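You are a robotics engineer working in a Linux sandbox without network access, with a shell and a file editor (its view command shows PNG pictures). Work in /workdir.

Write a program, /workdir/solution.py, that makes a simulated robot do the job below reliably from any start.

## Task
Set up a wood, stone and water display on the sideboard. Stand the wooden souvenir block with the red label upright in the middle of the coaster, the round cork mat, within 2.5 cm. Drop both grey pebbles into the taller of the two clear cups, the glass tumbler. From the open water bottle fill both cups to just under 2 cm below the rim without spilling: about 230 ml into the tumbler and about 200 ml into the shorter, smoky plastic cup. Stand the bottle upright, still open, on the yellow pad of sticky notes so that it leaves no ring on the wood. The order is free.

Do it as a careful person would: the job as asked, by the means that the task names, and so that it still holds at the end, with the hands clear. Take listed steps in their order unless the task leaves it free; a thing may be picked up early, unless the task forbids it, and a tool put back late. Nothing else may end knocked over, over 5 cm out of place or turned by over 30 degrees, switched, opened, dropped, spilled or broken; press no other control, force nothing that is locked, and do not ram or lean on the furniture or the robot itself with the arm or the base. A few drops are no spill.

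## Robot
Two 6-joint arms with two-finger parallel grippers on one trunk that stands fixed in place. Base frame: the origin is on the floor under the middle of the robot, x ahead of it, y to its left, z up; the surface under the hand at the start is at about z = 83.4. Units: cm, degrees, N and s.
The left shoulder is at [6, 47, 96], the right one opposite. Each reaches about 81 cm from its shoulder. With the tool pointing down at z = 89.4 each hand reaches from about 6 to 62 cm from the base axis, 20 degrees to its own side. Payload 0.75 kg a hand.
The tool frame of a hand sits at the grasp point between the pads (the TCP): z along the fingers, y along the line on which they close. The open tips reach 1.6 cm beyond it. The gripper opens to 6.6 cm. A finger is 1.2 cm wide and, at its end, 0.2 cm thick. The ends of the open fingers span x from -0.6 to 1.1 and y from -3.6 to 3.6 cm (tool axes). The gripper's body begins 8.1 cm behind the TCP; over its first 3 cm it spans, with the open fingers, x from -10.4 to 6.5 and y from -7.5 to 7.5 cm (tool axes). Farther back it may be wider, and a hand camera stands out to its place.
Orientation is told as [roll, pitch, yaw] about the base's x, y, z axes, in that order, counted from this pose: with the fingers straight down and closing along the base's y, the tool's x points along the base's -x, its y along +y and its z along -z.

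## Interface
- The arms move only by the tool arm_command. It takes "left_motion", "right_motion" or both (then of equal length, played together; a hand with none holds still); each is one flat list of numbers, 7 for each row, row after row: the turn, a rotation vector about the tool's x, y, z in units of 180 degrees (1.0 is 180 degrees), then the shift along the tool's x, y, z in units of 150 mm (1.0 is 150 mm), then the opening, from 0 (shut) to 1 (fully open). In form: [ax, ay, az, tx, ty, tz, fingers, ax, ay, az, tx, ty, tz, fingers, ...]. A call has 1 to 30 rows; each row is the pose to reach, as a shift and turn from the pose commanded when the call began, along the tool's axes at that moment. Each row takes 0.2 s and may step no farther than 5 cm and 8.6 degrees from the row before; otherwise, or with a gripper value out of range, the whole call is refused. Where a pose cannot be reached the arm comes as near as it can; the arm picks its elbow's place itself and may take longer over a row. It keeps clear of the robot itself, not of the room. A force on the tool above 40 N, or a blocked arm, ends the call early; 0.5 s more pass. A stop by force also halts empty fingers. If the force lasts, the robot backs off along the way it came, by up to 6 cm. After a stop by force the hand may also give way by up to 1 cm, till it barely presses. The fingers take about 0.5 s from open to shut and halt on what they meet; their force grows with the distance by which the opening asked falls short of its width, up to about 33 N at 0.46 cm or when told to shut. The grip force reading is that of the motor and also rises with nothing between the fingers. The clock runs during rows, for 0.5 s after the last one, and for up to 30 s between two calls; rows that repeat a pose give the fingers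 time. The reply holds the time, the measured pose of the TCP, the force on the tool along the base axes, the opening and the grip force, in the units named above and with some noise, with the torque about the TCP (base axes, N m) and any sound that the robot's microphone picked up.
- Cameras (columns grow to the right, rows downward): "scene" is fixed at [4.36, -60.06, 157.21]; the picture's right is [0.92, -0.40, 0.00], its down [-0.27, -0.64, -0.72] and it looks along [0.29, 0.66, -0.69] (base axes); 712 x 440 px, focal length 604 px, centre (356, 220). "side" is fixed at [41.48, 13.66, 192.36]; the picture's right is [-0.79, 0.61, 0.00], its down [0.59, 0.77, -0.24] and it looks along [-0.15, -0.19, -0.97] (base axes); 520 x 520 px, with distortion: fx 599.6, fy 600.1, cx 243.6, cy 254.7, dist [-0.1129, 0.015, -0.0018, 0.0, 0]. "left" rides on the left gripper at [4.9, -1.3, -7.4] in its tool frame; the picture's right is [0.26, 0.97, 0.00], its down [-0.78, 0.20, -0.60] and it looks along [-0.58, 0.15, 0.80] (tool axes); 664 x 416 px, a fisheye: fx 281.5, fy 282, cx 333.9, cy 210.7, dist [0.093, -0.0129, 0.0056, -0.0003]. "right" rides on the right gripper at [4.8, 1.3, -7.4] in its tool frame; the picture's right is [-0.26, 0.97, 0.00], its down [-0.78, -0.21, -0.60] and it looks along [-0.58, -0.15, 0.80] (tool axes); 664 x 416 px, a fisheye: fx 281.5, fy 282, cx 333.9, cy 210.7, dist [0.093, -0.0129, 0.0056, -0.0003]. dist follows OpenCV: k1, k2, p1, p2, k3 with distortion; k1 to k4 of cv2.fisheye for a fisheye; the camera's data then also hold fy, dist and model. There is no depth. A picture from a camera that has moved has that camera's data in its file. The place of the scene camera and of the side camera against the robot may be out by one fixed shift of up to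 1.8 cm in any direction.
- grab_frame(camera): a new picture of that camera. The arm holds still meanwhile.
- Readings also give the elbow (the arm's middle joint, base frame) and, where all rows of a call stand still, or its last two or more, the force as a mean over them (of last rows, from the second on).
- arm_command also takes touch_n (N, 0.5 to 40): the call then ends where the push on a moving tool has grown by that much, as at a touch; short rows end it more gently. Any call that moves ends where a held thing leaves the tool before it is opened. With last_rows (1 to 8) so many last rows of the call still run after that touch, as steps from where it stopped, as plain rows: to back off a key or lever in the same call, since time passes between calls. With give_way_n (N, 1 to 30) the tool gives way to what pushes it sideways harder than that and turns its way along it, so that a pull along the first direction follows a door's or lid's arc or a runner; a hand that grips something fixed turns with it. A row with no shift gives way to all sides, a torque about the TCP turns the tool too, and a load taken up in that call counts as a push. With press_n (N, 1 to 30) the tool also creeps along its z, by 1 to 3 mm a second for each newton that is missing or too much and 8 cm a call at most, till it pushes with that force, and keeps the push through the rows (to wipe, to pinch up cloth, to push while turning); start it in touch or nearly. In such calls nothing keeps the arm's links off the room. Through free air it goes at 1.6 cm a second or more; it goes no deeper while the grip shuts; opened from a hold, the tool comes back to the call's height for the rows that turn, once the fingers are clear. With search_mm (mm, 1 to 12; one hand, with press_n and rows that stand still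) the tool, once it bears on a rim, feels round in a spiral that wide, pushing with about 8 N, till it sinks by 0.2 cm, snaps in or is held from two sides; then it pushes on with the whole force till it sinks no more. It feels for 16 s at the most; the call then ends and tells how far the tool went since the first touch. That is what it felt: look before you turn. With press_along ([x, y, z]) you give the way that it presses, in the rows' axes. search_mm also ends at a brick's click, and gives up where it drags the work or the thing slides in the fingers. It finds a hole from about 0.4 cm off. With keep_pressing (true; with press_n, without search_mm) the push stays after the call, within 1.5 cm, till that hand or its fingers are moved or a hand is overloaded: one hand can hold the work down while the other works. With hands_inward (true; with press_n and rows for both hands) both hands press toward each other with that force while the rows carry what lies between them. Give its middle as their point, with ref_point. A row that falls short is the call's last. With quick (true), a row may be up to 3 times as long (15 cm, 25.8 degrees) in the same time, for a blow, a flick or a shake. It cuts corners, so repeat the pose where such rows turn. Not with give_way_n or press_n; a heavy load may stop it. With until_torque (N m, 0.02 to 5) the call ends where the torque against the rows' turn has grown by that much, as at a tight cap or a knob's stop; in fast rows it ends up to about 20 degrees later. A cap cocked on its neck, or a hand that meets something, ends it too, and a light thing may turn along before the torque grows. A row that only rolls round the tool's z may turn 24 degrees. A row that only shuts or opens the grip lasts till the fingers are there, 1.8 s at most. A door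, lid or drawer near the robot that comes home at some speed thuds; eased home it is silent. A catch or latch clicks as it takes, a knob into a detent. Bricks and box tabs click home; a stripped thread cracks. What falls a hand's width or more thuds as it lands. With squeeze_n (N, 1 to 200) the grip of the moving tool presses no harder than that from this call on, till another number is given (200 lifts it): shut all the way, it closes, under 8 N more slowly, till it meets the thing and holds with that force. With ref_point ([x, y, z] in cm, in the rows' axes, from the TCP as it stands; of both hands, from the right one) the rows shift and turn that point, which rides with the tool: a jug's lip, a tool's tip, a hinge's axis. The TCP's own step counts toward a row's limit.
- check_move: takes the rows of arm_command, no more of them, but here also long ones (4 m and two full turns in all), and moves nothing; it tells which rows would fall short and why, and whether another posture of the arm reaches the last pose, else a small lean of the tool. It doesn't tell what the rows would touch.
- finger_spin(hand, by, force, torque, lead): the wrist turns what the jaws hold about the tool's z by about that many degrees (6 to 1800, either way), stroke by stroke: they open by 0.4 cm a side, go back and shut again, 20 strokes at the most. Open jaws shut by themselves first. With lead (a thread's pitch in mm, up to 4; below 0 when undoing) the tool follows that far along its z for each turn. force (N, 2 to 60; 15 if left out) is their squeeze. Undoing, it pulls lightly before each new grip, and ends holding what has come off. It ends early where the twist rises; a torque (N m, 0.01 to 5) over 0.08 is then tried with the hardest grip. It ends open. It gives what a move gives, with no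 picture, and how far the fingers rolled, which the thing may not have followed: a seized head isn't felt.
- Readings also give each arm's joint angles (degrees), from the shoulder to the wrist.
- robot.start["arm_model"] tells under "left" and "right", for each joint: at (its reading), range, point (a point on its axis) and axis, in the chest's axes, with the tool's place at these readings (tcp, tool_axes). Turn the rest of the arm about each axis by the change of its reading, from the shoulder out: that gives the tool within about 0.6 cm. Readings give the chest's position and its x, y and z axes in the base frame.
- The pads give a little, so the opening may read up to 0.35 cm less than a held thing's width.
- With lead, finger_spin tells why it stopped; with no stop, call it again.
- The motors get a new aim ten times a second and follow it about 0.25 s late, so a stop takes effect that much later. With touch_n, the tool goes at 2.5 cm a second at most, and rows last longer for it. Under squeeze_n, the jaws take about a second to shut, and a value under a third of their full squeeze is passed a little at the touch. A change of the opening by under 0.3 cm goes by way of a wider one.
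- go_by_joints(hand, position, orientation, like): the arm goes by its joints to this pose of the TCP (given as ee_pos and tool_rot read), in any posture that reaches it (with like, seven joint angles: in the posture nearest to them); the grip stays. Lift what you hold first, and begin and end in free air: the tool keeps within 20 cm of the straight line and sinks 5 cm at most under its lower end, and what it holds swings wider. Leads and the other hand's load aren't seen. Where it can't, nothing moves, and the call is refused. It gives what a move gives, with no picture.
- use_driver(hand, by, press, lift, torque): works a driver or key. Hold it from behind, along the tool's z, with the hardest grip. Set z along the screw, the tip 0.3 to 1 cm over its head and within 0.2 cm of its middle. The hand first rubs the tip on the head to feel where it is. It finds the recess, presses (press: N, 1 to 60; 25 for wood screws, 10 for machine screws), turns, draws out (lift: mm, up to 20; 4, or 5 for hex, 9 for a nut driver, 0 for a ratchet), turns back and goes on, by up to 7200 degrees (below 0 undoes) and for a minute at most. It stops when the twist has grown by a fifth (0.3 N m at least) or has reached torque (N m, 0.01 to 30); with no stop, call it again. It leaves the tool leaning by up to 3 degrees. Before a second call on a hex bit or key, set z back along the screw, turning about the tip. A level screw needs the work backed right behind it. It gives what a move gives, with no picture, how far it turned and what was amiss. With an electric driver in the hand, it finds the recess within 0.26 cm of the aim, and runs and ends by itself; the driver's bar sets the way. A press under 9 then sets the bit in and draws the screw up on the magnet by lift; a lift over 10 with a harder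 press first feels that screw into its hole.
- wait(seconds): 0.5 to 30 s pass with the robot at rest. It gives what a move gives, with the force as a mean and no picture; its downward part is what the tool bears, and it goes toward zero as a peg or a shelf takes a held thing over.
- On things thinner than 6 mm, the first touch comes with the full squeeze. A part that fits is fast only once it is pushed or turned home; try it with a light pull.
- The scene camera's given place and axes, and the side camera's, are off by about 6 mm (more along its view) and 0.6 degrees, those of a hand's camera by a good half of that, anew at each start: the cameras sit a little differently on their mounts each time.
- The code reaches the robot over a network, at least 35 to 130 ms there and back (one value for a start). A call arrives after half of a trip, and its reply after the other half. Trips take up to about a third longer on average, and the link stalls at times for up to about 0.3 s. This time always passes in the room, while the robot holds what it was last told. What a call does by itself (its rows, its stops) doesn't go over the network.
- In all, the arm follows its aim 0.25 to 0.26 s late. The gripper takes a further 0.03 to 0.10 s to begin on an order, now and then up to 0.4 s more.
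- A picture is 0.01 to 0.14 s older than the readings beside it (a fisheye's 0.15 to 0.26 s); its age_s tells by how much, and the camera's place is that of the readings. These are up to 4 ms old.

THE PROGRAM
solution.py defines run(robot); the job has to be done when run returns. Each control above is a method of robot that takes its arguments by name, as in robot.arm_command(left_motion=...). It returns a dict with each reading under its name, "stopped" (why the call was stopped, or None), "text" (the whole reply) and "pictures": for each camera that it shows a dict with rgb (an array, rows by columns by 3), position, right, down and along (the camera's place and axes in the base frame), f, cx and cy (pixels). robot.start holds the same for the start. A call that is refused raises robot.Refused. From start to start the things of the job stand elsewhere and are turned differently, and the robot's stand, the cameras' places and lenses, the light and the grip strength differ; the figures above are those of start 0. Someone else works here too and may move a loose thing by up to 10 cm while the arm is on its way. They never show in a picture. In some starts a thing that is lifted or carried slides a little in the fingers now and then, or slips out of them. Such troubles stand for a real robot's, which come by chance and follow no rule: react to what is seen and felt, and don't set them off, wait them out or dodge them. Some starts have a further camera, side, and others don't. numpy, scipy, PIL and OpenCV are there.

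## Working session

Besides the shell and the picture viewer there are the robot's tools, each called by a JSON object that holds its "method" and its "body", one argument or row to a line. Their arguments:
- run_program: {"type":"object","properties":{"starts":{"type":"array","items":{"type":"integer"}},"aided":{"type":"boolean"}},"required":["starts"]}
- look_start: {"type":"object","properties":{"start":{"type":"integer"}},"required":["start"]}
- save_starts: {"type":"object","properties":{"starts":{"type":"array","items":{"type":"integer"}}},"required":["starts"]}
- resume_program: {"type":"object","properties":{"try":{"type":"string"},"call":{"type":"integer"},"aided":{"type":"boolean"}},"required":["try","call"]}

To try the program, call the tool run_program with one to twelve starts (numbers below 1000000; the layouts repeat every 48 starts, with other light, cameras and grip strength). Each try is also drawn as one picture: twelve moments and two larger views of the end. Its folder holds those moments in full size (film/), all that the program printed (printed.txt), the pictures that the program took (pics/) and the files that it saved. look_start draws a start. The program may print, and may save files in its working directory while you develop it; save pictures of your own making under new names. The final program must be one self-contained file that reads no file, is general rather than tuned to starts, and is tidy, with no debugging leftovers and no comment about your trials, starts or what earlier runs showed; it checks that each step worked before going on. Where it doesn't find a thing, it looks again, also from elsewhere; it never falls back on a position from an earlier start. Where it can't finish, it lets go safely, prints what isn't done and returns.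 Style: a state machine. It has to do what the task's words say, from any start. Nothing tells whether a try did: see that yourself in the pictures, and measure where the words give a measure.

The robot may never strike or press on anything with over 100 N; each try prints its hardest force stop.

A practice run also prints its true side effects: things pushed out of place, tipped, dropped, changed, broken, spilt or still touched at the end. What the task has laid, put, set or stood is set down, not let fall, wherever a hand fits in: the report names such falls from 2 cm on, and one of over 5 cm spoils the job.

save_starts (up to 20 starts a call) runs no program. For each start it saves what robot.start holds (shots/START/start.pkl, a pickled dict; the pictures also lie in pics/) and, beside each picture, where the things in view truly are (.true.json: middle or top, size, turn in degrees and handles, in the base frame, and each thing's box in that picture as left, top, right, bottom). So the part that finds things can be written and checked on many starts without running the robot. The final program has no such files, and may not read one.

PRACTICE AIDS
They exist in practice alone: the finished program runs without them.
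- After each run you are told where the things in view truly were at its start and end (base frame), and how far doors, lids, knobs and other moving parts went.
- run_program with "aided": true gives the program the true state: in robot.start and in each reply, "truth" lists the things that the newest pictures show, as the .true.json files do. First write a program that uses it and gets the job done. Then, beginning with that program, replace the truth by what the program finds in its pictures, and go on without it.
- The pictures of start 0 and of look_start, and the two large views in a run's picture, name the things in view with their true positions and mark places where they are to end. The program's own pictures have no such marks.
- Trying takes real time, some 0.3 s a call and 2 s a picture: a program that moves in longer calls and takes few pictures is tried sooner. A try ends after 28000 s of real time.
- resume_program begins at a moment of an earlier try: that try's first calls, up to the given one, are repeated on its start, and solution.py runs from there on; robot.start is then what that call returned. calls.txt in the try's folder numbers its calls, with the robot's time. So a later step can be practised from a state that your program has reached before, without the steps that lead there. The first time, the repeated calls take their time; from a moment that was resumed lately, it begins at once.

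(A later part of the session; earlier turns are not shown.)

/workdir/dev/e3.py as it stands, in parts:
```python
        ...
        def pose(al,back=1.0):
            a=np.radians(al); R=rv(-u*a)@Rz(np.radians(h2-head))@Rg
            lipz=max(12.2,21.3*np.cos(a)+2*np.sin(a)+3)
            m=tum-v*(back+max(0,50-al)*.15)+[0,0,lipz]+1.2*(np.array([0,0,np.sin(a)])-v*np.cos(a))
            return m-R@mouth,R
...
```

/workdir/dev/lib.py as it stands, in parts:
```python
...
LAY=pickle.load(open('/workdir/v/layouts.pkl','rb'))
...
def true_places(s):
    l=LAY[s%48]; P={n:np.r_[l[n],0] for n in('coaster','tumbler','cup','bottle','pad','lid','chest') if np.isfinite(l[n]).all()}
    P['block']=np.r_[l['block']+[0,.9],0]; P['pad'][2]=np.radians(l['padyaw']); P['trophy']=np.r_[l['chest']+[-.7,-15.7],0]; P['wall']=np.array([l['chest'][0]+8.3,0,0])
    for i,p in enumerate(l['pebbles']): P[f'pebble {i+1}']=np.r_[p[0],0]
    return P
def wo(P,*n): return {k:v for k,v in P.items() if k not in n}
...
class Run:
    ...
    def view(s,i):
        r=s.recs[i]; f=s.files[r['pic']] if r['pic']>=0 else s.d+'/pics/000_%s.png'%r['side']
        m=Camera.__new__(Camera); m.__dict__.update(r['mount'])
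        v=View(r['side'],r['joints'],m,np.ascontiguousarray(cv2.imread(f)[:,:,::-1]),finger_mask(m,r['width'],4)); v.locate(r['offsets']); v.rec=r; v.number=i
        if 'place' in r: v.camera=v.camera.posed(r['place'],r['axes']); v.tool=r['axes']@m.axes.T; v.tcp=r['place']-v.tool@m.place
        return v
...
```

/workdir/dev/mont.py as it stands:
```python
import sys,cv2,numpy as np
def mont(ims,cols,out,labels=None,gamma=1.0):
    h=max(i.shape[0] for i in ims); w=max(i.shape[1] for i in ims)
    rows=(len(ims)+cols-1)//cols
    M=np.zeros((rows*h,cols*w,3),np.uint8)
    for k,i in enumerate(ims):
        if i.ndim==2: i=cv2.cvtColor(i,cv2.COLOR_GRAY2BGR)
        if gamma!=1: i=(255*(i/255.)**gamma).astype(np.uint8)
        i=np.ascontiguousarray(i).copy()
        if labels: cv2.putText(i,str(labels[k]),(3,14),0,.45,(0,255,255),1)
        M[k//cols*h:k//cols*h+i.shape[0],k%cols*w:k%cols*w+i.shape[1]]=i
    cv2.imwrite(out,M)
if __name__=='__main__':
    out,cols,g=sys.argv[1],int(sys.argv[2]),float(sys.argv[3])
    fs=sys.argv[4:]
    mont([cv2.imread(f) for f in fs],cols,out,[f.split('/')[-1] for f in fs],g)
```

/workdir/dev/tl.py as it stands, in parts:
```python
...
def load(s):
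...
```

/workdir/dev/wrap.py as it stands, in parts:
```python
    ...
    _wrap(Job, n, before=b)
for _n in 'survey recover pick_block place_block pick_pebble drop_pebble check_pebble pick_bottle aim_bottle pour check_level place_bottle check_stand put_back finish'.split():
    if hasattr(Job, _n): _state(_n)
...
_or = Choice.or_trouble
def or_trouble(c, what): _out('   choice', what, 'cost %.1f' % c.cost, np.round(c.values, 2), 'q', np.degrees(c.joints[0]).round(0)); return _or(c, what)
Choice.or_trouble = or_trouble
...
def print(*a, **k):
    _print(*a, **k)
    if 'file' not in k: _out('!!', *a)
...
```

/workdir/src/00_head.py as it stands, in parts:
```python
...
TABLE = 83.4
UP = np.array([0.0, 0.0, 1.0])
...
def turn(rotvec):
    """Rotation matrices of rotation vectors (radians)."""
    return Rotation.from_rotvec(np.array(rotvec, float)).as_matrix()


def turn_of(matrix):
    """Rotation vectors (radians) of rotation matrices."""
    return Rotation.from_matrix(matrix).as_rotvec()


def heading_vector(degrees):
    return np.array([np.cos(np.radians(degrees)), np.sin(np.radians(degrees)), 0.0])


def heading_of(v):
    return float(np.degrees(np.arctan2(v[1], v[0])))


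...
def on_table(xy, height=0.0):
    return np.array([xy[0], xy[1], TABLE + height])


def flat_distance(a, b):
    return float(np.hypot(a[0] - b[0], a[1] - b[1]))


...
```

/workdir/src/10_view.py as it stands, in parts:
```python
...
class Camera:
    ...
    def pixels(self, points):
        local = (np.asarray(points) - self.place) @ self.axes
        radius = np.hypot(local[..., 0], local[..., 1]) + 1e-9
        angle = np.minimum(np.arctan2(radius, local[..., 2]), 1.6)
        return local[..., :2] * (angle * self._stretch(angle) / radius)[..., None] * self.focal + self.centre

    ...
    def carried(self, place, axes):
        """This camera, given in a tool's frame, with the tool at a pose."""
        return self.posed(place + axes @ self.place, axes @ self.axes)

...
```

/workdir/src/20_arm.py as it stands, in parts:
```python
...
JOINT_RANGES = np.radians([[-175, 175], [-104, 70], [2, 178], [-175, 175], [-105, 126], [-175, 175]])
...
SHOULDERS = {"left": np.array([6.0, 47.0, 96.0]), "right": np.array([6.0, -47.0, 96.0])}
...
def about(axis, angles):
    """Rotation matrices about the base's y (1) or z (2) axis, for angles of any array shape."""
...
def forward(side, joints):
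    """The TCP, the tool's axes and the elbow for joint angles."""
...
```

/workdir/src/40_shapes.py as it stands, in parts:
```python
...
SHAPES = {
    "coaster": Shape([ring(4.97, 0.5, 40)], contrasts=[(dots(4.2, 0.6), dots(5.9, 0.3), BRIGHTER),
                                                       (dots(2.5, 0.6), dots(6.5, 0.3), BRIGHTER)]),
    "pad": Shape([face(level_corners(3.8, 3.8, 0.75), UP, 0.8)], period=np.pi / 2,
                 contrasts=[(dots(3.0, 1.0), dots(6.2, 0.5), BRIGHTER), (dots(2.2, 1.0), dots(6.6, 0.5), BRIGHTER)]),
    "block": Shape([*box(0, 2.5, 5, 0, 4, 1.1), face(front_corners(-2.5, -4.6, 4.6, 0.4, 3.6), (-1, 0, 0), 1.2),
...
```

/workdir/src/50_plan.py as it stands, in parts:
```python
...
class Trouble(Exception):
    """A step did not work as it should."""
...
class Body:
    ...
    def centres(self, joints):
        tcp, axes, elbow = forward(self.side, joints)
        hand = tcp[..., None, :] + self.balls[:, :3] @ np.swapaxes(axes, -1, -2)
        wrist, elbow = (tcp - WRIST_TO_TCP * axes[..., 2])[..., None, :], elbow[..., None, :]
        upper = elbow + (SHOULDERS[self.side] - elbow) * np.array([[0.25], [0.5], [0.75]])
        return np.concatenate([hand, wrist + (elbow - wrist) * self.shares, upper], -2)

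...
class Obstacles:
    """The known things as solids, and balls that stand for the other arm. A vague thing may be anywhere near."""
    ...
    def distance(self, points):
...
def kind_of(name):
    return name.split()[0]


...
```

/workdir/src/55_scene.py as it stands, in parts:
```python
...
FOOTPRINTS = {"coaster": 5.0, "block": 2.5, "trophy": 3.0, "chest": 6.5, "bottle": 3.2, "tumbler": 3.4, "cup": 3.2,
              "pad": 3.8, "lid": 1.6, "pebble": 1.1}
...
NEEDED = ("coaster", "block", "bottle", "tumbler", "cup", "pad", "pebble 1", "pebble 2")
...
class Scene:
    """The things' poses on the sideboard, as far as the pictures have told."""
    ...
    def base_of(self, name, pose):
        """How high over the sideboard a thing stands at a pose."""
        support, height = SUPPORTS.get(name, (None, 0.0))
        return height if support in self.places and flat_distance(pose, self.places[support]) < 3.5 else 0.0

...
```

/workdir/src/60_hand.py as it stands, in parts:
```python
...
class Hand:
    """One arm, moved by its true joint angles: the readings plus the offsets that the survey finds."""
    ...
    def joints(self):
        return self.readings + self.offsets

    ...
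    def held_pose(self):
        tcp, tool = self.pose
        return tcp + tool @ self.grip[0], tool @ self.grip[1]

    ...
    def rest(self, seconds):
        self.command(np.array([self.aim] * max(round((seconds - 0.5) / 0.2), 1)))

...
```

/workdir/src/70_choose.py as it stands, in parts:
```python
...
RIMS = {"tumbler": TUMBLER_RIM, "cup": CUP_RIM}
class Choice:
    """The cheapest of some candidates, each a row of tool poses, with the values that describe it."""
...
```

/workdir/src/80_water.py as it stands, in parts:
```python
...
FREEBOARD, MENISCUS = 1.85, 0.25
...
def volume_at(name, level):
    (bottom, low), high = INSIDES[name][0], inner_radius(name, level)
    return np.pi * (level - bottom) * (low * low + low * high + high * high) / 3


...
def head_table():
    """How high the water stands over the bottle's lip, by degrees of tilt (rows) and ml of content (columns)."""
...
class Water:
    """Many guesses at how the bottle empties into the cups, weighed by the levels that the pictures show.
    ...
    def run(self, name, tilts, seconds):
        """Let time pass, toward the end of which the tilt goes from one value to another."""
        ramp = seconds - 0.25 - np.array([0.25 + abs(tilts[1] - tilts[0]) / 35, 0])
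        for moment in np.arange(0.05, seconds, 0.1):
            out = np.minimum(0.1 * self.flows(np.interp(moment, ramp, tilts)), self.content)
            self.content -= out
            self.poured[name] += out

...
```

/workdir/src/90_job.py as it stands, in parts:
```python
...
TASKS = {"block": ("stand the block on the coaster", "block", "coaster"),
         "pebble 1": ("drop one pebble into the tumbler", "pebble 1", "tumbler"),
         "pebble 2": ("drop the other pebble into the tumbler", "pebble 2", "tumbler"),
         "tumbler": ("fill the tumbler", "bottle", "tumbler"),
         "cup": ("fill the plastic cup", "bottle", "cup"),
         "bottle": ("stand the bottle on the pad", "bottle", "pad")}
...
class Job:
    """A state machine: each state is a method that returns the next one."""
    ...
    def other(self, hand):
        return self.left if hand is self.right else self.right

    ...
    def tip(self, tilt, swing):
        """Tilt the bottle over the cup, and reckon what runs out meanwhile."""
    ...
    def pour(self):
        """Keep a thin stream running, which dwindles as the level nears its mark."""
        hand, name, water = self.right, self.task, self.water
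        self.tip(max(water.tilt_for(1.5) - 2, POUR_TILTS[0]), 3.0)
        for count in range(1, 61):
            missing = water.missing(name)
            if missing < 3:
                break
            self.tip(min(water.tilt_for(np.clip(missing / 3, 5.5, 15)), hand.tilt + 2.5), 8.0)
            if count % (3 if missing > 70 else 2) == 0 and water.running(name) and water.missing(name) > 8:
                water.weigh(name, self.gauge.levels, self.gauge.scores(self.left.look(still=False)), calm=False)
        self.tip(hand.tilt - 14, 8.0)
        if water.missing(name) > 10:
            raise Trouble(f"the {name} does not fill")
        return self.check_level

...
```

```bash
cd /workdir; cat dev/tl.py dev/layouts.py; python - <<'E'
exec(open('dev/lib.py').read())
print(LAY[0]); print(LAY[13])
st,th=load(3)
print(st.keys())
for k,v in th.items(): print(k,v)
E
grep -E "choice|==|!!" runs/012_start111/dev.txt | tail -32 | cut -c1-150
```

```text
import pickle, json, glob, os, numpy as np
def load(s):
    st=pickle.load(open(f'/workdir/shots/{s}/start.pkl','rb'))
    th={}
    for f in sorted(glob.glob(f'/workdir/shots/{s}/pics/*.true.json')):
        for t in json.load(open(f))['things']:
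            n=t['name']
            if 'centre' not in t: continue
            if n=='pebble':
                th.setdefault('pebbles',{})[tuple(t['centre'])]=t
            else: th[n]=t
    return st,th
exec(open('/workdir/dev/lib.py').read())
L={}
for s in range(48):
    st,th=load(s); T={}
    for s2 in (s,s+48):
        if s2>59: continue
        for f in glob.glob(f'shots/{s2}/pics/*.true.json'):
            for t in json.load(open(f))['things']:
                p=t.get('centre',t.get('top'))
                if p is not None and t['name']!='pebble': T[t['name']]=(np.array(p[:2]),t.get('yaw'))
    if 'keepsake chest' not in T:
        T['keepsake chest']=(T['brass trophy'][0]+[.7,15.7],0) if 'brass trophy' in T else (T['camera'][0]+[2.2,4.4],0) if 'camera' in T else (T['lid'][0]+[3.7,59.8],0)
    g=lambda n:T[n][0] if n in T else np.array([np.nan]*2)
    L[s]=dict(chest=g('keepsake chest'),block=g('wooden souvenir block'),coaster=g('coaster'),tumbler=g('tumbler'),cup=g('clear pen cup'),bottle=g('water bottle'),pad=g('sticky notes'),padyaw=T['sticky notes'][1],lid=g('lid'),trophy=g('brass trophy'),ship=g('model ship'),pebbles=[(np.array(k[:2]),t['size'],t['yaw']) for k,t in th['pebbles'].items()])
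    l=L[s]; o=l['chest']; f=lambda v:'%3.0f,%3.0f'%tuple(v-o)
    print('%2d'%s,'ch%3.0f,%3.0f'%tuple(o),*[n[:3]+f(l[n]) for n in('block','coaster','tumbler','cup','bottle','pad','lid','trophy')],'p',*[f(p[0]) for p in l['pebbles']])
pickle.dump(L,open('v/layouts.pkl','wb'))
{'chest': array([50.7, 22.6]), 'block': array([28.3,  3.5]), 'coaster': array([32.8, 19.7]), 'tumbler': array([ 29.6, -10.9]), 'cup': array([46.4, -8.8]), 'bottle': array([ 33.6, -28.8]), 'pad': array([ 47.6, -19.3]), 'padyaw': 152.0, 'lid': array([ 47. , -37.2]), 'trophy': array([50. ,  6.9]), 'ship': array([45.3, 63. ]), 'pebbles': [(array([36.8, -9.6]), [2.8, 2.1, 1.3], 67.0), (array([ 38.4, -14.3]), [2.0, 2.3, 1.3], -53.0)]}
{'chest': array([50.7,  9.7]), 'block': array([39.8, -7.1]), 'coaster': array([33.3, 17.3]), 'tumbler': array([ 29.3, -15.9]), 'cup': array([ 52. , -17.8]), 'bottle': array([ 39.1, -28.2]), 'pad': array([ 49.2, -29.7]), 'padyaw': -96.0, 'lid': array([ 47. , -50.1]), 'trophy': array([nan, nan]), 'ship': array([45.2, 58. ]), 'pebbles': [(array([ 35.7, -34.4]), [2.8, 2.1, 1.3], -117.0), (array([ 31.7, -34. ]), [2.0, 2.3, 1.3], -99.0)]}
dict_keys(['stopped', 'text', 't', 'left_ee_pos', 'left_tool_rot', 'left_wrist_force', 'left_ft_torque', 'left_grip_width', 'left_finger_force', 'left_joint angles', 'left_elbow', 'right_ee_pos', 'right_tool_rot', 'right_wrist_force', 'right_ft_torque', 'right_grip_width', 'right_finger_force', 'right_joint angles', 'right_elbow', 'chest position', 'chest axes', 'pictures', 'arm_model'])
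wooden souvenir block {'name': 'wooden souvenir block', 'centre': [45.1, -4.9, 89.7], 'size': [11.8, 5.0, 12.5], 'yaw': -90.0, 'tilt': 0, 'foot_top_z': [83.4, 95.9], 'box': [284, 188, 315, 237]}
pebbles {(34.2, -33.2, 84.1): {'name': 'pebble', 'centre': [34.2, -33.2, 84.1], 'size': [2.8, 2.1, 1.3], 'yaw': 64.0, 'tilt': 0, 'foot_top_z': [83.4, 84.7], 'box': [216, 322, 227, 333]}, (52.1, -36.6, 84.1): {'name': 'pebble', 'centre': [52.1, -36.6, 84.1], 'size': [2.0, 2.3, 1.3], 'yaw': 121.0, 'tilt': 0, 'foot_top_z': [83.4, 84.8], 'box': [291, 357, 301, 366]}}
tumbler {'name': 'tumbler', 'centre': [39.0, -25.7, 88.0], 'size': [8.0, 7.8, 9.2], 'yaw': -90.0, 'tilt': 0, 'foot_top_z': [83.4, 92.6], 'box': [231, 278, 270, 316]}
water bottle {'name': 'water bottle', 'centre': [45.7, -40.9, 94.1], 'size': [6.4, 6.4, 21.3], 'yaw': 81.0, 'tilt': 0, 'foot_top_z': [83.4, 104.7], 'box': [248, 359, 280, 391]}
clear pen cup {'name': 'clear pen cup', 'centre': [59.5, -21.5, 87.2], 'size': [7.6, 7.4, 7.5], 'yaw': -176.0, 'tilt': 0, 'foot_top_z': [83.4, 91.0], 'box': [327, 283, 366, 320]}
sticky notes {'name': 'sticky notes', 'centre': [60.1, -35.1, 83.9], 'size': [7.6, 7.6, 1.0], 'yaw': -31.0, 'tilt': 0, 'foot_top_z': [83.4, 84.4], 'box': [308, 339, 357, 388]}
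model ship {'name': 'model ship', 'centre': [50.2, 58.0, 103.6], 'size': [46.5, 14.3, 40.3], 'yaw': -90.0, 'tilt': 0, 'foot_top_z': [83.4, 123.8], 'box': [348, -30, 414, 48]}
right light bar button {'name': 'right light bar button', 'centre': [57.2, -59.3, 95.6], 'moves': 'slides', 'axis': [1.0, 0.0, 0.0], 'now': -0.0, 'shut_open': [0.0, 0.3], 'box': [296, 475, 300, 482]}
forest picture block {'name': 'forest picture block', 'centre': [44.5, 49.7, 87.4], 'size': [11.6, 2.0, 7.9], 'yaw': -90.0, 'tilt': 0, 'foot_top_z': [83.4, 91.3], 'box': [336, -30, 360, 30]}
lid {'name': 'lid', 'centre': [52.0, -53.7, 84.1], 'size': [3.2, 3.2, 1.3], 'yaw': -90.0, 'tilt': 0, 'foot_top_z': [83.4, 84.7], 'box': [269, 431, 284, 445]}
215 259.8    choice pour into the cup cost 1.6 [ 97.5 -78.    2.5] q [ 43.  14. 119.  59. -39. -87.]
215 259.8    choice watch the cup cost 1.1 [-45.  52.  30.] q [ 59.  18.  82. -13.  44.  21.]
218 263.5 !! Trouble: no clear way for the right arm.
218 263.5 == recover cup
218 263.5 == aim_bottle cup
220 265.3    choice pour into the cup cost 1.8 [ 97.5 -78.    2.5] q [ 43.  14. 118.  60. -40. -87.]
220 265.3    choice watch the cup cost 1.0 [-45.  52.  30.] q [ 59.  17.  83. -13.  44.  21.]
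223 268.2 !! Trouble: no clear way for the right arm.
223 268.2 == recover cup
223 268.2 == aim_bottle cup
225 270.0    choice pour into the cup cost 2.2 [ 97.5 -78.    2.5] q [ 44.  15. 118.  61. -40. -87.]
225 270.0    choice watch the cup cost 1.0 [-45.  52.  30.] q [ 59.  16.  84. -13.  43.  21.]
228 272.9 !! Trouble: no clear way for the right arm.
228 272.9 == recover cup
228 272.9 == aim_bottle cup
230 274.7    choice pour into the cup cost 2.3 [ 97.5 -78.    2.5] q [ 44.  15. 118.  61. -40. -88.]
230 274.7    choice watch the cup cost 1.0 [-45.  52.  30.] q [ 59.  16.  84. -13.  43.  21.]
233 277.8 !! Trouble: no clear way for the right arm.
233 277.8 == recover cup
233 277.8 == aim_bottle cup
235 279.6    choice pour into the cup cost 2.3 [ 97.5 -78.    2.5] q [ 44.  15. 118.  61. -40. -88.]
235 279.6    choice watch the cup cost 1.0 [-45.  52.  30.] q [ 59.  16.  84. -13.  43.  21.]
238 282.6 !! Trouble: no clear way for the right arm.
238 282.6 == recover cup
238 282.6 == place_bottle bottle
238 282.6    choice stand the bottle on the pad cost 0.0 0.26 q [ 39.  15. 131.  31. -49. -16.]
238 282.6    choice watch the pad cost 3.0 [-67.5  60.   40. ] q [ 55.  33.  45.   6.  73. -13.]
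262 311.9 == check_stand bottle
262 311.9    choice look for the bottle cost 0.6 [45. 70. 30.] q [ 24.  -7.  87.   7.  81. -21.]
267 318.6    choice look for the bottle cost 1.3 [-60.  50.  30.] q [59. 36. 42.  1. 62. -1.]
270 320.8 == finish None
272 328.3 !! Not done: fill the plastic cup.
```

```bash
cd /workdir; grep -E "choice|==|!!|grasp" runs/012_start109/dev.txt | head -24 | cut -c1-150; ls runs/012_start109; grep -h "lamp" runs/01[12]*/dev.txt | cut -c1-170; df -h /workdir | tail -1
```

```text
  0   0.0 == survey None
 33  30.5 == pick_block block
 33  30.5    choice grasp the block cost 6.6 21 q [ 34.  12.  89.  27.  64. -65.]
 43  61.6    grasp right err [-0.02  0.17 -0.13] 0.4deg F [5. 3. 8.] w 0.97
 46  65.3 == place_block block
 46  65.3    choice set the block down cost 3.5 -0.51 q [68. 51. 35. -4. 64.  8.]
 46  65.3    choice watch the coaster cost 0.9 [-45.  52.  26.] q [ 53. -34. 149. -10.  28.  15.]
 47  69.0 !! Trouble: no clear way for the right arm.
 47  69.0 == recover block
 47  69.0 == place_block block
 47  69.0    choice set the block down cost 3.5 -0.51 q [68. 51. 35. -4. 64.  8.]
 47  69.0    choice watch the coaster cost 0.5 [-45.  52.  26.] q [ 53. -34. 149. -10.  28.  15.]
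 48  70.8 !! Trouble: no clear way for the right arm.
 48  70.8 == recover block
 48  70.8 == place_block block
 48  70.8    choice set the block down cost 3.5 -0.51 q [68. 51. 35. -4. 64.  8.]
 48  70.8    choice watch the coaster cost 0.5 [-45.  52.  26.] q [ 53. -34. 149. -10.  28.  15.]
 49  72.7 !! Trouble: no clear way for the right arm.
 49  72.7 == recover block
 49  72.7 == place_block block
 49  72.7    choice set the block down cost 3.5 -0.51 q [68. 51. 35. -4. 64.  8.]
 49  72.7    choice watch the coaster cost 0.5 [-45.  52.  26.] q [ 53. -34. 149. -10.  28.  15.]
 50  74.4 !! Trouble: no clear way for the right arm.
 50  74.4 == recover block
calls.txt
dev.txt
film.png
log.pkl
printed.txt
solution.py
 32  32.8     cup 0.52@[53.3 -7.7] pad 0.85@[ 52.  -23.3] lid 0.70@[ 47.3 -39.9] pebble 1 0.70@[ 40.7 -24. ] pebble 2 0.51@[ 29.  -23.6] lamp 0.49@[ 52.  -57.8]
 32  31.1    4] cup 0.56@[ 49.6 -18.3] pad 0.82@[ 53.7 -29.4] lid 0.47@[ 47.2 -52.7] pebble 1 0.77@[ 30.1 -33.8] pebble 2 0.64@[ 34.4 -38.9] lamp 0.49@[ 50.  -56.6]
 32  30.4    up 0.54@[48.4 -2.1] pad 0.53@[ 49.6 -17.5] lid 0.60@[ 46.9 -27.6] pebble 1 0.74@[ 34.  -17.6] pebble 2 0.55@[ 30.4 -11.6] lamp 0.54@[ 50.  -47.7]
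 33  30.6    5] cup 0.53@[ 53.8 -15.9] pad 0.65@[ 52.5 -39.9] lid 0.59@[ 46.9 -48.2] pebble 1 0.65@[ 30.2 -32.6] pebble 2 0.60@[ 42.7 -17.1] lamp 0.53@[ 50.2 -52.7]
 33  30.5    8] cup 0.49@[ 52.7 -17.4] pad 0.67@[ 50.  -29.4] lid 0.61@[ 47.8 -49.8] pebble 1 0.72@[ 32.2 -33.9] pebble 2 0.55@[ 36.1 -34.2] lamp 0.41@[ 51.8 -57. ]
 33  31.4    4.9] cup 0.63@[ 46.7 -17.6] pad 0.87@[ 42.2 -31.1] lid 0.76@[ 46.6 -51.8] pebble 1 0.64@[ 40.  -47.6] pebble 2 0.53@[ 31.7 -36.3] lamp 0.48@[ 50.5 -57.2]
 33  31.1     cup 0.59@[ 49.6 -10.7] pad 0.84@[ 48.6 -22.7] lid 0.59@[ 46.3 -41.9] pebble 1 0.72@[ 28.6 -25.5] pebble 2 0.70@[ 50.2 -32.1] lamp 0.46@[ 49.  -57.8]
 33  31.9     cup 0.63@[46.9 -8. ] pad 0.82@[ 55.  -24.4] lid 0.73@[ 47.8 -32.9] pebble 1 0.60@[ 41.3 -17.1] pebble 2 0.44@[ 33.8 -28.1] lamp 0.50@[ 50.5 -52.4]
 33  31.1    9] cup 0.57@[51.1 -8.7] pad 0.58@[ 54.1 -34.1] lid 0.48@[ 46.4 -42.5] pebble 1 0.80@[ 34.1 -25.2] pebble 2 0.43@[ 29.  -12.9] lamp 0.57@[ 50.  -48.2]
 33  31.7    1] cup 0.51@[53.6 -7.1] pad 0.67@[ 54.4 -21.6] lid 0.72@[ 47.5 -39.6] pebble 1 0.78@[ 34.  -31.1] pebble 2 0.43@[29.2 -9.6] lamp 0.44@[ 51.8 -57.6]
 33  32.3    2] cup 0.55@[ 50.5 -13.4] pad 0.77@[ 52.3 -31. ] lid 0.58@[ 47.3 -45.2] pebble 1 0.77@[ 49.9 -21.5] pebble 2 0.44@[ 28.3 -27.5] lamp 0.55@[ 51.8 -53.3]
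/dev/vda        252G  1.9G   80G   3% /
```

```bash
cd /workdir
cat > dev/mock.py <<'E'
# kinematic mock: python dev/mock.py starts(seq like 0-47 or 3,5) seed [v] [move] [slip]
import os
os.environ['OMP_NUM_THREADS']=os.environ['OPENBLAS_NUM_THREADS']='1'
exec(open('/workdir/dev/lib.py').read())
import traceback, multiprocessing, builtins
cv2.setNumThreads(1)
M=dict()
def out(*a):
    M['log'].append(' '.join(str(x) for x in a))
    if M['v']: builtins.print(*a)
def print(*a): out('!!',*a); M['said'].append(M['state']+':'+str(a[0]))
class Refused(Exception): pass
class FakeRobot:
    Refused=Refused
    def __init__(s,st): s.start=st
class FakeView:
    def __init__(s,hand):
        s.side=hand.side; s.tcp,s.tool=hand.pose; s.camera=hand.mount.carried(s.tcp,s.tool); s.truth={k:v.copy() for k,v in M['truth'].items() if k not in M['held'].values()}
    def hiding(s,*a): return s
    def sees(s,name):
        if name not in s.truth: return False
        c=on_table(s.truth[name])+SHAPES[kind_of(name)].middle
        return np.linalg.norm(c-s.camera.place)<58 and (np.abs(s.camera.pixels(c)-s.camera.centre)<s.camera.centre-10).all()
calibrate_mount=lambda m,rgb:m
def calibrate_arms(views): return {s:np.zeros(6) for s in SHOULDERS}
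Hand.view_of=lambda h,p:FakeView(h)
def look(h,still=True):
    if still: h.rest(.7)
    M['pics']+=1; return FakeView(h)
Hand.look=look
def noise(sd): return M['rng'].normal(0,sd,2)
def survey(S,views):
    S.places={k:p+np.r_[noise(.3),0] for k,p in M['truth'].items()}
    if M['rng'].random()<.7: S.places['pebble 1'],S.places['pebble 2']=S.places['pebble 2'],S.places['pebble 1']; T=M['truth']; T['pebble 1'],T['pebble 2']=T['pebble 2'],T['pebble 1']
Scene.survey=survey
def spot(S,name,view):
    if not view.sees(name) or flat_distance(view.truth[name],S.places[name])>(7 if name=='block' else 2.2): return None
    p=view.truth[name]+np.r_[noise(.2),0]
    return on_table(p,S.base_of(name,p)),about(2,p[2])
Scene.spot=spot
def refind(S,name,views,reach,unturned=False):
    if any(v.sees(name) for v in views) and flat_distance(M['truth'][name],S.places[name])<reach:
        S.places[name]=M['truth'][name]+np.r_[noise(.25),0]; return True
    return False
Scene.refind=refind
Scene.pebbles_inside=lambda S,v:M['inside']
def check_grip(h,view):
    if not M.get('slid'):
        M['slid']=True; o,a=h.grip; r=M['rng']; t=turn(np.radians(r.normal(0,[1,3,1]))); h.grip=(t@(o-a[:,2]*abs(r.normal(0,.6))),t@a)
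Hand.check_grip=check_grip
WIDTH={'bottle':5.9,'pebble':2.1}
def command(h,aims,**k):
    if not np.isfinite(aims).all(): raise Exception('nan')
    P,A,_=forward(h.side,np.vstack([h.aim,aims]))
    if len(aims)>30 or np.linalg.norm(np.diff(P,axis=0),axis=1).max()>5 or np.degrees(np.linalg.norm(turn_of(A[1:]@np.swapaxes(A[:-1],1,2)),axis=1)).max()>8.6: out('ROW TOO LONG'); M['said'].append('ROW')
    spare=np.degrees(np.minimum(aims-JOINT_RANGES[:,0],JOINT_RANGES[:,1]-aims).min())
    if spare<-.5 or np.abs(aims[:,4]).min()<.12: M['said'].append('LIMIT %s %.0f q5 %.0f'%(M['state'],spare,np.degrees(np.abs(aims[:,4]).min())))
    M['t']+=.2*len(aims)+.6; M['calls']+=1; job=M['job']
    body=h.body; skip=list(M['held'].values())+M['near']
    for n,p in M['truth'].items():
        if n in skip: continue
        g=(Obstacles({n:p}).distance(body.centres(aims))-body.radii).min()
        if g<M['gap'][0] and not (n in('coaster','pad') and h.load): M['gap']=(round(float(g),1),n,M['state'],h.side)
    g=(Obstacles({},job.other(h).room).distance(body.centres(aims))-body.radii).min()
    if g<M['gap'][0]: M['gap']=(round(float(g),1),'arm',M['state'],h.side)
    if h.load=='bottle' and M['state'] not in('pour','check_level'):
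        B=A@h.grip[1]; M['pitch']=max(M['pitch'],np.abs(np.degrees(np.arcsin((A[:,:,1]*np.cross(B[:,:,2],UP)).sum(1)))).max()); M['tilt']=max(M['tilt'],np.degrees(np.arccos(B[:,2,2].clip(-1,1))).max())
    h.aim=aims[-1]; h.readings=aims[-1].copy(); h.time=M['t']; tcp=h.pose[0]
    if M['held'].get(h.side):
        n=M['held'][h.side]
        if h.opening>h.width+.3 or (M['slip'] and h.load and M['rng'].random()<M['slip']):
            del M['held'][h.side]; o,a=h.held_pose()
            if h.load: out('SLIP',n); M['said'].append('(slip)'); o=o+np.r_[noise(1.5),0]; M['slip']=0
            M['truth'][n]=np.r_[o[:2],np.radians(heading_of(a[:,0]))]; M['near']=[n]
            if kind_of(n)=='pebble' and flat_distance(o,M['truth']['tumbler'])<3: M['inside']+=1; del M['truth'][n]
            h.width=h.opening
    elif h.opening==0 and h.width>0:
        n=min((n for n in M['truth'] if kind_of(n) in('block','bottle','pebble')),key=lambda n:flat_distance(M['truth'][n],tcp))
        if flat_distance(M['truth'][n],tcp)<5: M['held'][h.side]=n; M['slid']=False; h.width=WIDTH.get(kind_of(n),1.0 if tcp[2]>TABLE+8 else 5.0)
        else: h.width=0.
    else: h.width=h.opening
    if h.load and not h.holds: raise Trouble(f'the {h.load} slipped out of the fingers')
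Hand.command=command
def take_posture(h,j): h.readings=j.copy(); h.aim,h.target,h.halted=j,j,False; M['t']+=2; M['calls']+=1
Hand.take_posture=take_posture
def touch_down(h,place,axes,early,*a,**k): h.line(place+(early+.4)*UP,axes,step=1.); h.line(place,axes); M['t']+=8
Hand.touch_down=touch_down
class Gauge:
    levels=None
    def __init__(s,*a): pass
    def scores(s,v): pass
def pour(job):
    job.tip(70,3.); job.tip(90 if job.task=='tumbler' else 100,8.); job.tip(80,8.); job.water.poured[job.task][:]=volume_at(job.task,RIMS[job.task][0]-FREEBOARD); M['t']+=30; M['filled'].append(job.task)
    return job.check_level
Job.pour=pour; Water.weigh=Water.run=lambda *a,**k:None
_heads=head_table(); head_table=lambda:_heads
def shove():
    name=M['move']; T=M['truth']
    for _ in range(200):
        p=T[name]+np.r_[heading_vector(M['rng'].uniform(0,360))[:2]*M['rng'].uniform(4,10),0]
        if p[0]>T['wall'][0]-32 and Obstacles(wo(T,name)).distance(on_table(p,.2)[None])[0]>FOOTPRINTS[kind_of(name)]+(3 if name=='block' else 1.5): T[name]=p; M['said'].append(f'(moved {name})'); break
    M['move']=None
def state(n):
    f=getattr(Job,n)
    def g(job):
        M['state']=n; M['job']=job; out('%5.0f'%M['t'],'==',n,job.task)
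        if n.startswith(('pick','drop')): M['near']=[TASKS[job.task][1] if n.startswith('pick') else 'tumbler']
        elif n in('aim_bottle','place_bottle','place_block','finish'): M['near']=[]
        if M['move'] and job.task and M['move'] in TASKS[job.task][1:] and M['move'] not in M['held'].values() and n.startswith(('pick','place','drop','aim')): shove()
        if len(M['log'])>1500: raise Exception('endless')
        return f(job)
    g.__name__=n; setattr(Job,n,g)
for n in 'survey recover pick_block place_block pick_pebble drop_pebble check_pebble pick_bottle aim_bottle pour check_level place_bottle check_stand put_back finish'.split():
    if hasattr(Job,n): state(n)
_or=Choice.or_trouble
def or_trouble(c,what):
    out('      choice',what,'cost %.1f'%c.cost,np.round(c.values,2),'q',np.degrees(c.joints[0]).round(0)); M['cost']=max(M['cost'],(round(c.cost),what)); return _or(c,what)
Choice.or_trouble=or_trouble
def one(a):
    s,seed=a; rng=np.random.default_rng(s+1000*seed); T=true_places(s)
    if 'lid' not in T: T['lid']=T['chest']+[-3.7,-59.8,0]
    for n in NEEDED: T[n]=T[n]+np.r_[rng.normal(0,.25,2),0]
    T['lamp']=np.array([T['wall'][0]-8.3,min(T['lid'][1]-4.5,min(T[n][1] for n in NEEDED)-12),0])
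    M.update(rng=rng,truth=T,first=dict(T),held={},near=[],log=[],said=[],t=0,calls=0,pics=0,inside=0,gap=(9,),cost=(0,''),v='v' in sys.argv,state='',filled=[],pitch=0,tilt=0,
             slip=.03*('slip' in sys.argv),move=NEEDED[rng.integers(8)] if 'move' in sys.argv else None)
    t0=time.process_time(); st=load(int(rng.integers(60)) if seed else s)[0]
    try: job=M['job']=Job(FakeRobot(st)); job.run()
    except Exception: M['said'].append(traceback.format_exc())
    ok=M['inside']==2 and len(set(M['filled']))==2 and flat_distance(T['block'],T['coaster'])<2.5 and flat_distance(T['bottle'],T['pad'])<1.5 and not M['held']
    said=[]; [said.append(x) for x in M['said'] if x not in said]
    return ok,M['gap'][0],len(M['said']),'%2d/%d %s t%3.0f cpu%3.0f pics%2d pitch%2.0f tilt%2.0f gap%s cost%s %d %s'%(s,seed,'ok  ' if ok else 'FAIL',M['t'],time.process_time()-t0,M['pics'],M['pitch'],M['tilt'],M['gap'],M['cost'],len(M['said']),' | '.join(said).replace('Trouble: ','')[:400])
def seq(a): return [x for p in a.split(',') for x in (range(int(p.split('-')[0]),int(p.split('-')[-1])+1))]
if __name__=='__main__':
    jobs=[(s,k) for k in seq(sys.argv[2]) for s in seq(sys.argv[1])]; bad=0
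    with multiprocessing.Pool(2) as P:
        for ok,gap,said,line in (P.imap(one,jobs) if len(jobs)>1 else map(one,jobs)):
            bad+=not ok
            if 'q' not in sys.argv or not ok or gap<0 or said>('move' in sys.argv or 'slip' in sys.argv)*3: builtins.print(line,flush=True)
    builtins.print('failed',bad,'of',len(jobs))
E
time python dev/mock.py 13 0 v
```

```text
    0 == survey None
   29 == pick_block block
      choice grasp the block cost 6.9 21 q [ 34.  12.  89.  28.  64. -65.]
   41 == place_block block
      choice set the block down cost 2.0 -0.26 q [ 64.  45.  46.   6.  59. -13.]
      choice watch the coaster cost 0.9 [-52.5  52.   26. ] q [ 44. -31. 147.  11.  27. -17.]
   62 == check_stand block
      choice look for the block cost 0.2 [-60.  70.  30.] q [ 40. -23. 114.   7.  70. -22.]
      choice look for the block cost 0.7 [75. 60. 30.] q [ 63.  21.  70.   7.  60. -14.]
   66 == pick_pebble pebble 1
      choice grasp the pebble cost 3.6 [ 0. 50.  0.] q [ 48. -22. 152. -57.  34.  92.]
   93 == drop_pebble pebble 1
      choice reach into the tumbler cost 0.5 [-15.  90.] q [51.  8. 92. -0. 80. 66.]
  103 == check_pebble pebble 1
  104 == pick_pebble pebble 2
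      choice grasp the pebble cost 1.0 [-180.   90.    0.] q [  28.   -9.  125.    0.   64. -152.]
  131 == drop_pebble pebble 2
      choice reach into the tumbler cost 0.2 [-150.   90.] q [  53.    7.   94.    0.   80. -157.]
  141 == check_pebble pebble 2
  142 == pick_bottle tumbler
      choice grasp the bottle cost 0.0 1.05 q [   5.   12.  144.  119.   67. -159.]
!! Trouble: the bottle is not where it was.
  153 == recover tumbler
      choice look for the bottle cost 0.4 [82.5 70.  30. ] q [  3. -10.  91.  20.  95. -77.]
      choice look for the bottle cost 0.7 [-7.5 70.  30. ] q [ 54. -15.  96. -17.  89.  60.]
  167 == pick_bottle tumbler
      choice grasp the bottle cost 0.0 1.05 q [   5.   11.  146.  119.   67. -159.]
!! Trouble: the bottle is not where it was.
  180 == recover tumbler
      choice look for the bottle cost 0.4 [82.5 70.  30. ] q [  3. -10.  91.  20.  95. -77.]
      choice look for the bottle cost 0.7 [-7.5 70.  30. ] q [ 54. -15.  95. -17.  89.  60.]
  194 == pick_bottle tumbler
      choice grasp the bottle cost 0.0 1.05 q [   4.   10.  147.  118.   68. -159.]
!! Trouble: the bottle is not where it was.
  204 == recover tumbler
      choice look for the bottle cost 0.4 [82.5 70.  30. ] q [  2. -11.  92.  20.  95. -78.]
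      choice look for the bottle cost 0.7 [-7.5 70.  30. ] q [ 54. -16.  96. -18.  90.  60.]
  218 == pick_bottle tumbler
      choice grasp the bottle cost 0.0 1.05 q [   6.   11.  145.  120.   67. -159.]
!! Trouble: the bottle is not where it was.
  230 == recover tumbler
      choice look for the bottle cost 0.4 [82.5 70.  30. ] q [  3. -10.  91.  20.  95. -77.]
      choice look for the bottle cost 0.7 [-7.5 70.  30. ] q [ 54. -16.  96. -18.  90.  60.]
  244 == pick_bottle tumbler
      choice grasp the bottle cost 0.0 1.05 q [   5.   11.  145.  118.   67. -159.]
!! Trouble: the bottle is not where it was.
  257 == recover tumbler
  262 == pick_bottle cup
      choice grasp the bottle cost 0.0 1.05 q [   4.   11.  145.  118.   68. -159.]
!! Trouble: the bottle is not where it was.
  268 == recover cup
      choice look for the bottle cost 0.4 [82.5 70.  30. ] q [  3. -10.  91.  20.  95. -77.]
      choice look for the bottle cost 0.7 [-7.5 70.  30. ] q [ 54. -15.  96. -18.  90.  60.]
  282 == pick_bottle cup
      choice grasp the bottle cost 0.0 1.05 q [   4.   10.  146.  118.   68. -159.]
!! Trouble: the bottle is not where it was.
  293 == recover cup
      choice look for the bottle cost 0.4 [82.5 70.  30. ] q [  3. -10.  91.  20.  95. -77.]
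      choice look for the bottle cost 0.7 [-7.5 70.  30. ] q [ 54. -15.  95. -18.  89.  60.]
  307 == pick_bottle cup
      choice grasp the bottle cost 0.0 1.05 q [   4.   11.  146.  118.   68. -159.]
!! Trouble: the bottle is not where it was.
  317 == recover cup
      choice look for the bottle cost 0.4 [82.5 70.  30. ] q [  2. -10.  91.  20.  95. -78.]
      choice look for the bottle cost 0.7 [-7.5 70.  30. ] q [ 54. -16.  96. -17.  90.  60.]
  331 == pick_bottle cup
      choice grasp the bottle cost 0.0 1.05 q [   6.   11.  145.  120.   67. -159.]
!! Trouble: the bottle is not where it was.
  344 == recover cup
      choice look for the bottle cost 0.4 [82.5 70.  30. ] q [  3. -10.  91.  20.  95. -77.]
      choice look for the bottle cost 0.7 [-7.5 70.  30. ] q [ 54. -15.  96. -18.  90.  61.]
  358 == pick_bottle cup
      choice grasp the bottle cost 0.0 1.05 q [   5.   11.  145.  119.   67. -159.]
!! Trouble: the bottle is not where it was.
  368 == recover cup
  373 == pick_bottle bottle
      choice grasp the bottle cost 0.0 1.05 q [   4.   11.  145.  118.   68. -158.]
!! Trouble: the bottle is not where it was.
  379 == recover bottle
      choice look for the bottle cost 0.4 [82.5 70.  30. ] q [  3. -10.  91.  20.  95. -77.]
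      choice look for the bottle cost 0.7 [-7.5 70.  30. ] q [ 54. -15.  96. -18.  90.  60.]
  393 == pick_bottle bottle
      choice grasp the bottle cost 0.0 1.05 q [   5.   11.  145.  119.   67. -159.]
!! Trouble: the bottle is not where it was.
  405 == recover bottle
      choice look for the bottle cost 0.4 [82.5 70.  30. ] q [  2. -10.  91.  20.  95. -78.]
      choice look for the bottle cost 0.7 [-7.5 70.  30. ] q [ 54. -16.  96. -17.  89.  60.]
  419 == pick_bottle bottle
      choice grasp the bottle cost 0.0 1.05 q [   4.   11.  145.  118.   68. -159.]
!! Trouble: the bottle is not where it was.
  432 == recover bottle
      choice look for the bottle cost 0.4 [82.5 70.  30. ] q [  4. -11.  91.  20.  95. -76.]
      choice look for the bottle cost 0.7 [-7.5 70.  30. ] q [ 55. -15.  95. -18.  90.  61.]
  446 == pick_bottle bottle
      choice grasp the bottle cost 0.0 1.05 q [   5.   11.  146.  119.   67. -159.]
!! Trouble: the bottle is not where it was.
  456 == recover bottle
      choice look for the bottle cost 0.4 [82.5 70.  30. ] q [  3. -11.  91.  20.  95. -77.]
      choice look for the bottle cost 0.7 [-7.5 70.  30. ] q [ 55. -15.  96. -18.  90.  61.]
  470 == pick_bottle bottle
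      choice grasp the bottle cost 0.0 1.05 q [   5.   11.  145.  119.   67. -159.]
!! Trouble: the bottle is not where it was.
  481 == recover bottle
  486 == finish None
!! Not done: fill the tumbler.
!! Not done: fill the plastic cup.
!! Not done: stand the bottle on the pad.
13/0 FAIL t491 cpu 18 pics74 pitch 0 tilt 0 gap(-1.8, 'tumbler', 'drop_pebble', 'right') cost(7, 'grasp the block') 18 pick_bottle:the bottle is not where it was. | finish:Not done: fill the tumbler. | finish:Not done: fill the plastic cup. | finish:Not done: stand the bottle on the pad.
failed 1 of 1
real	0m18.567s
user	0m18.001s
sys	0m0.503s
```

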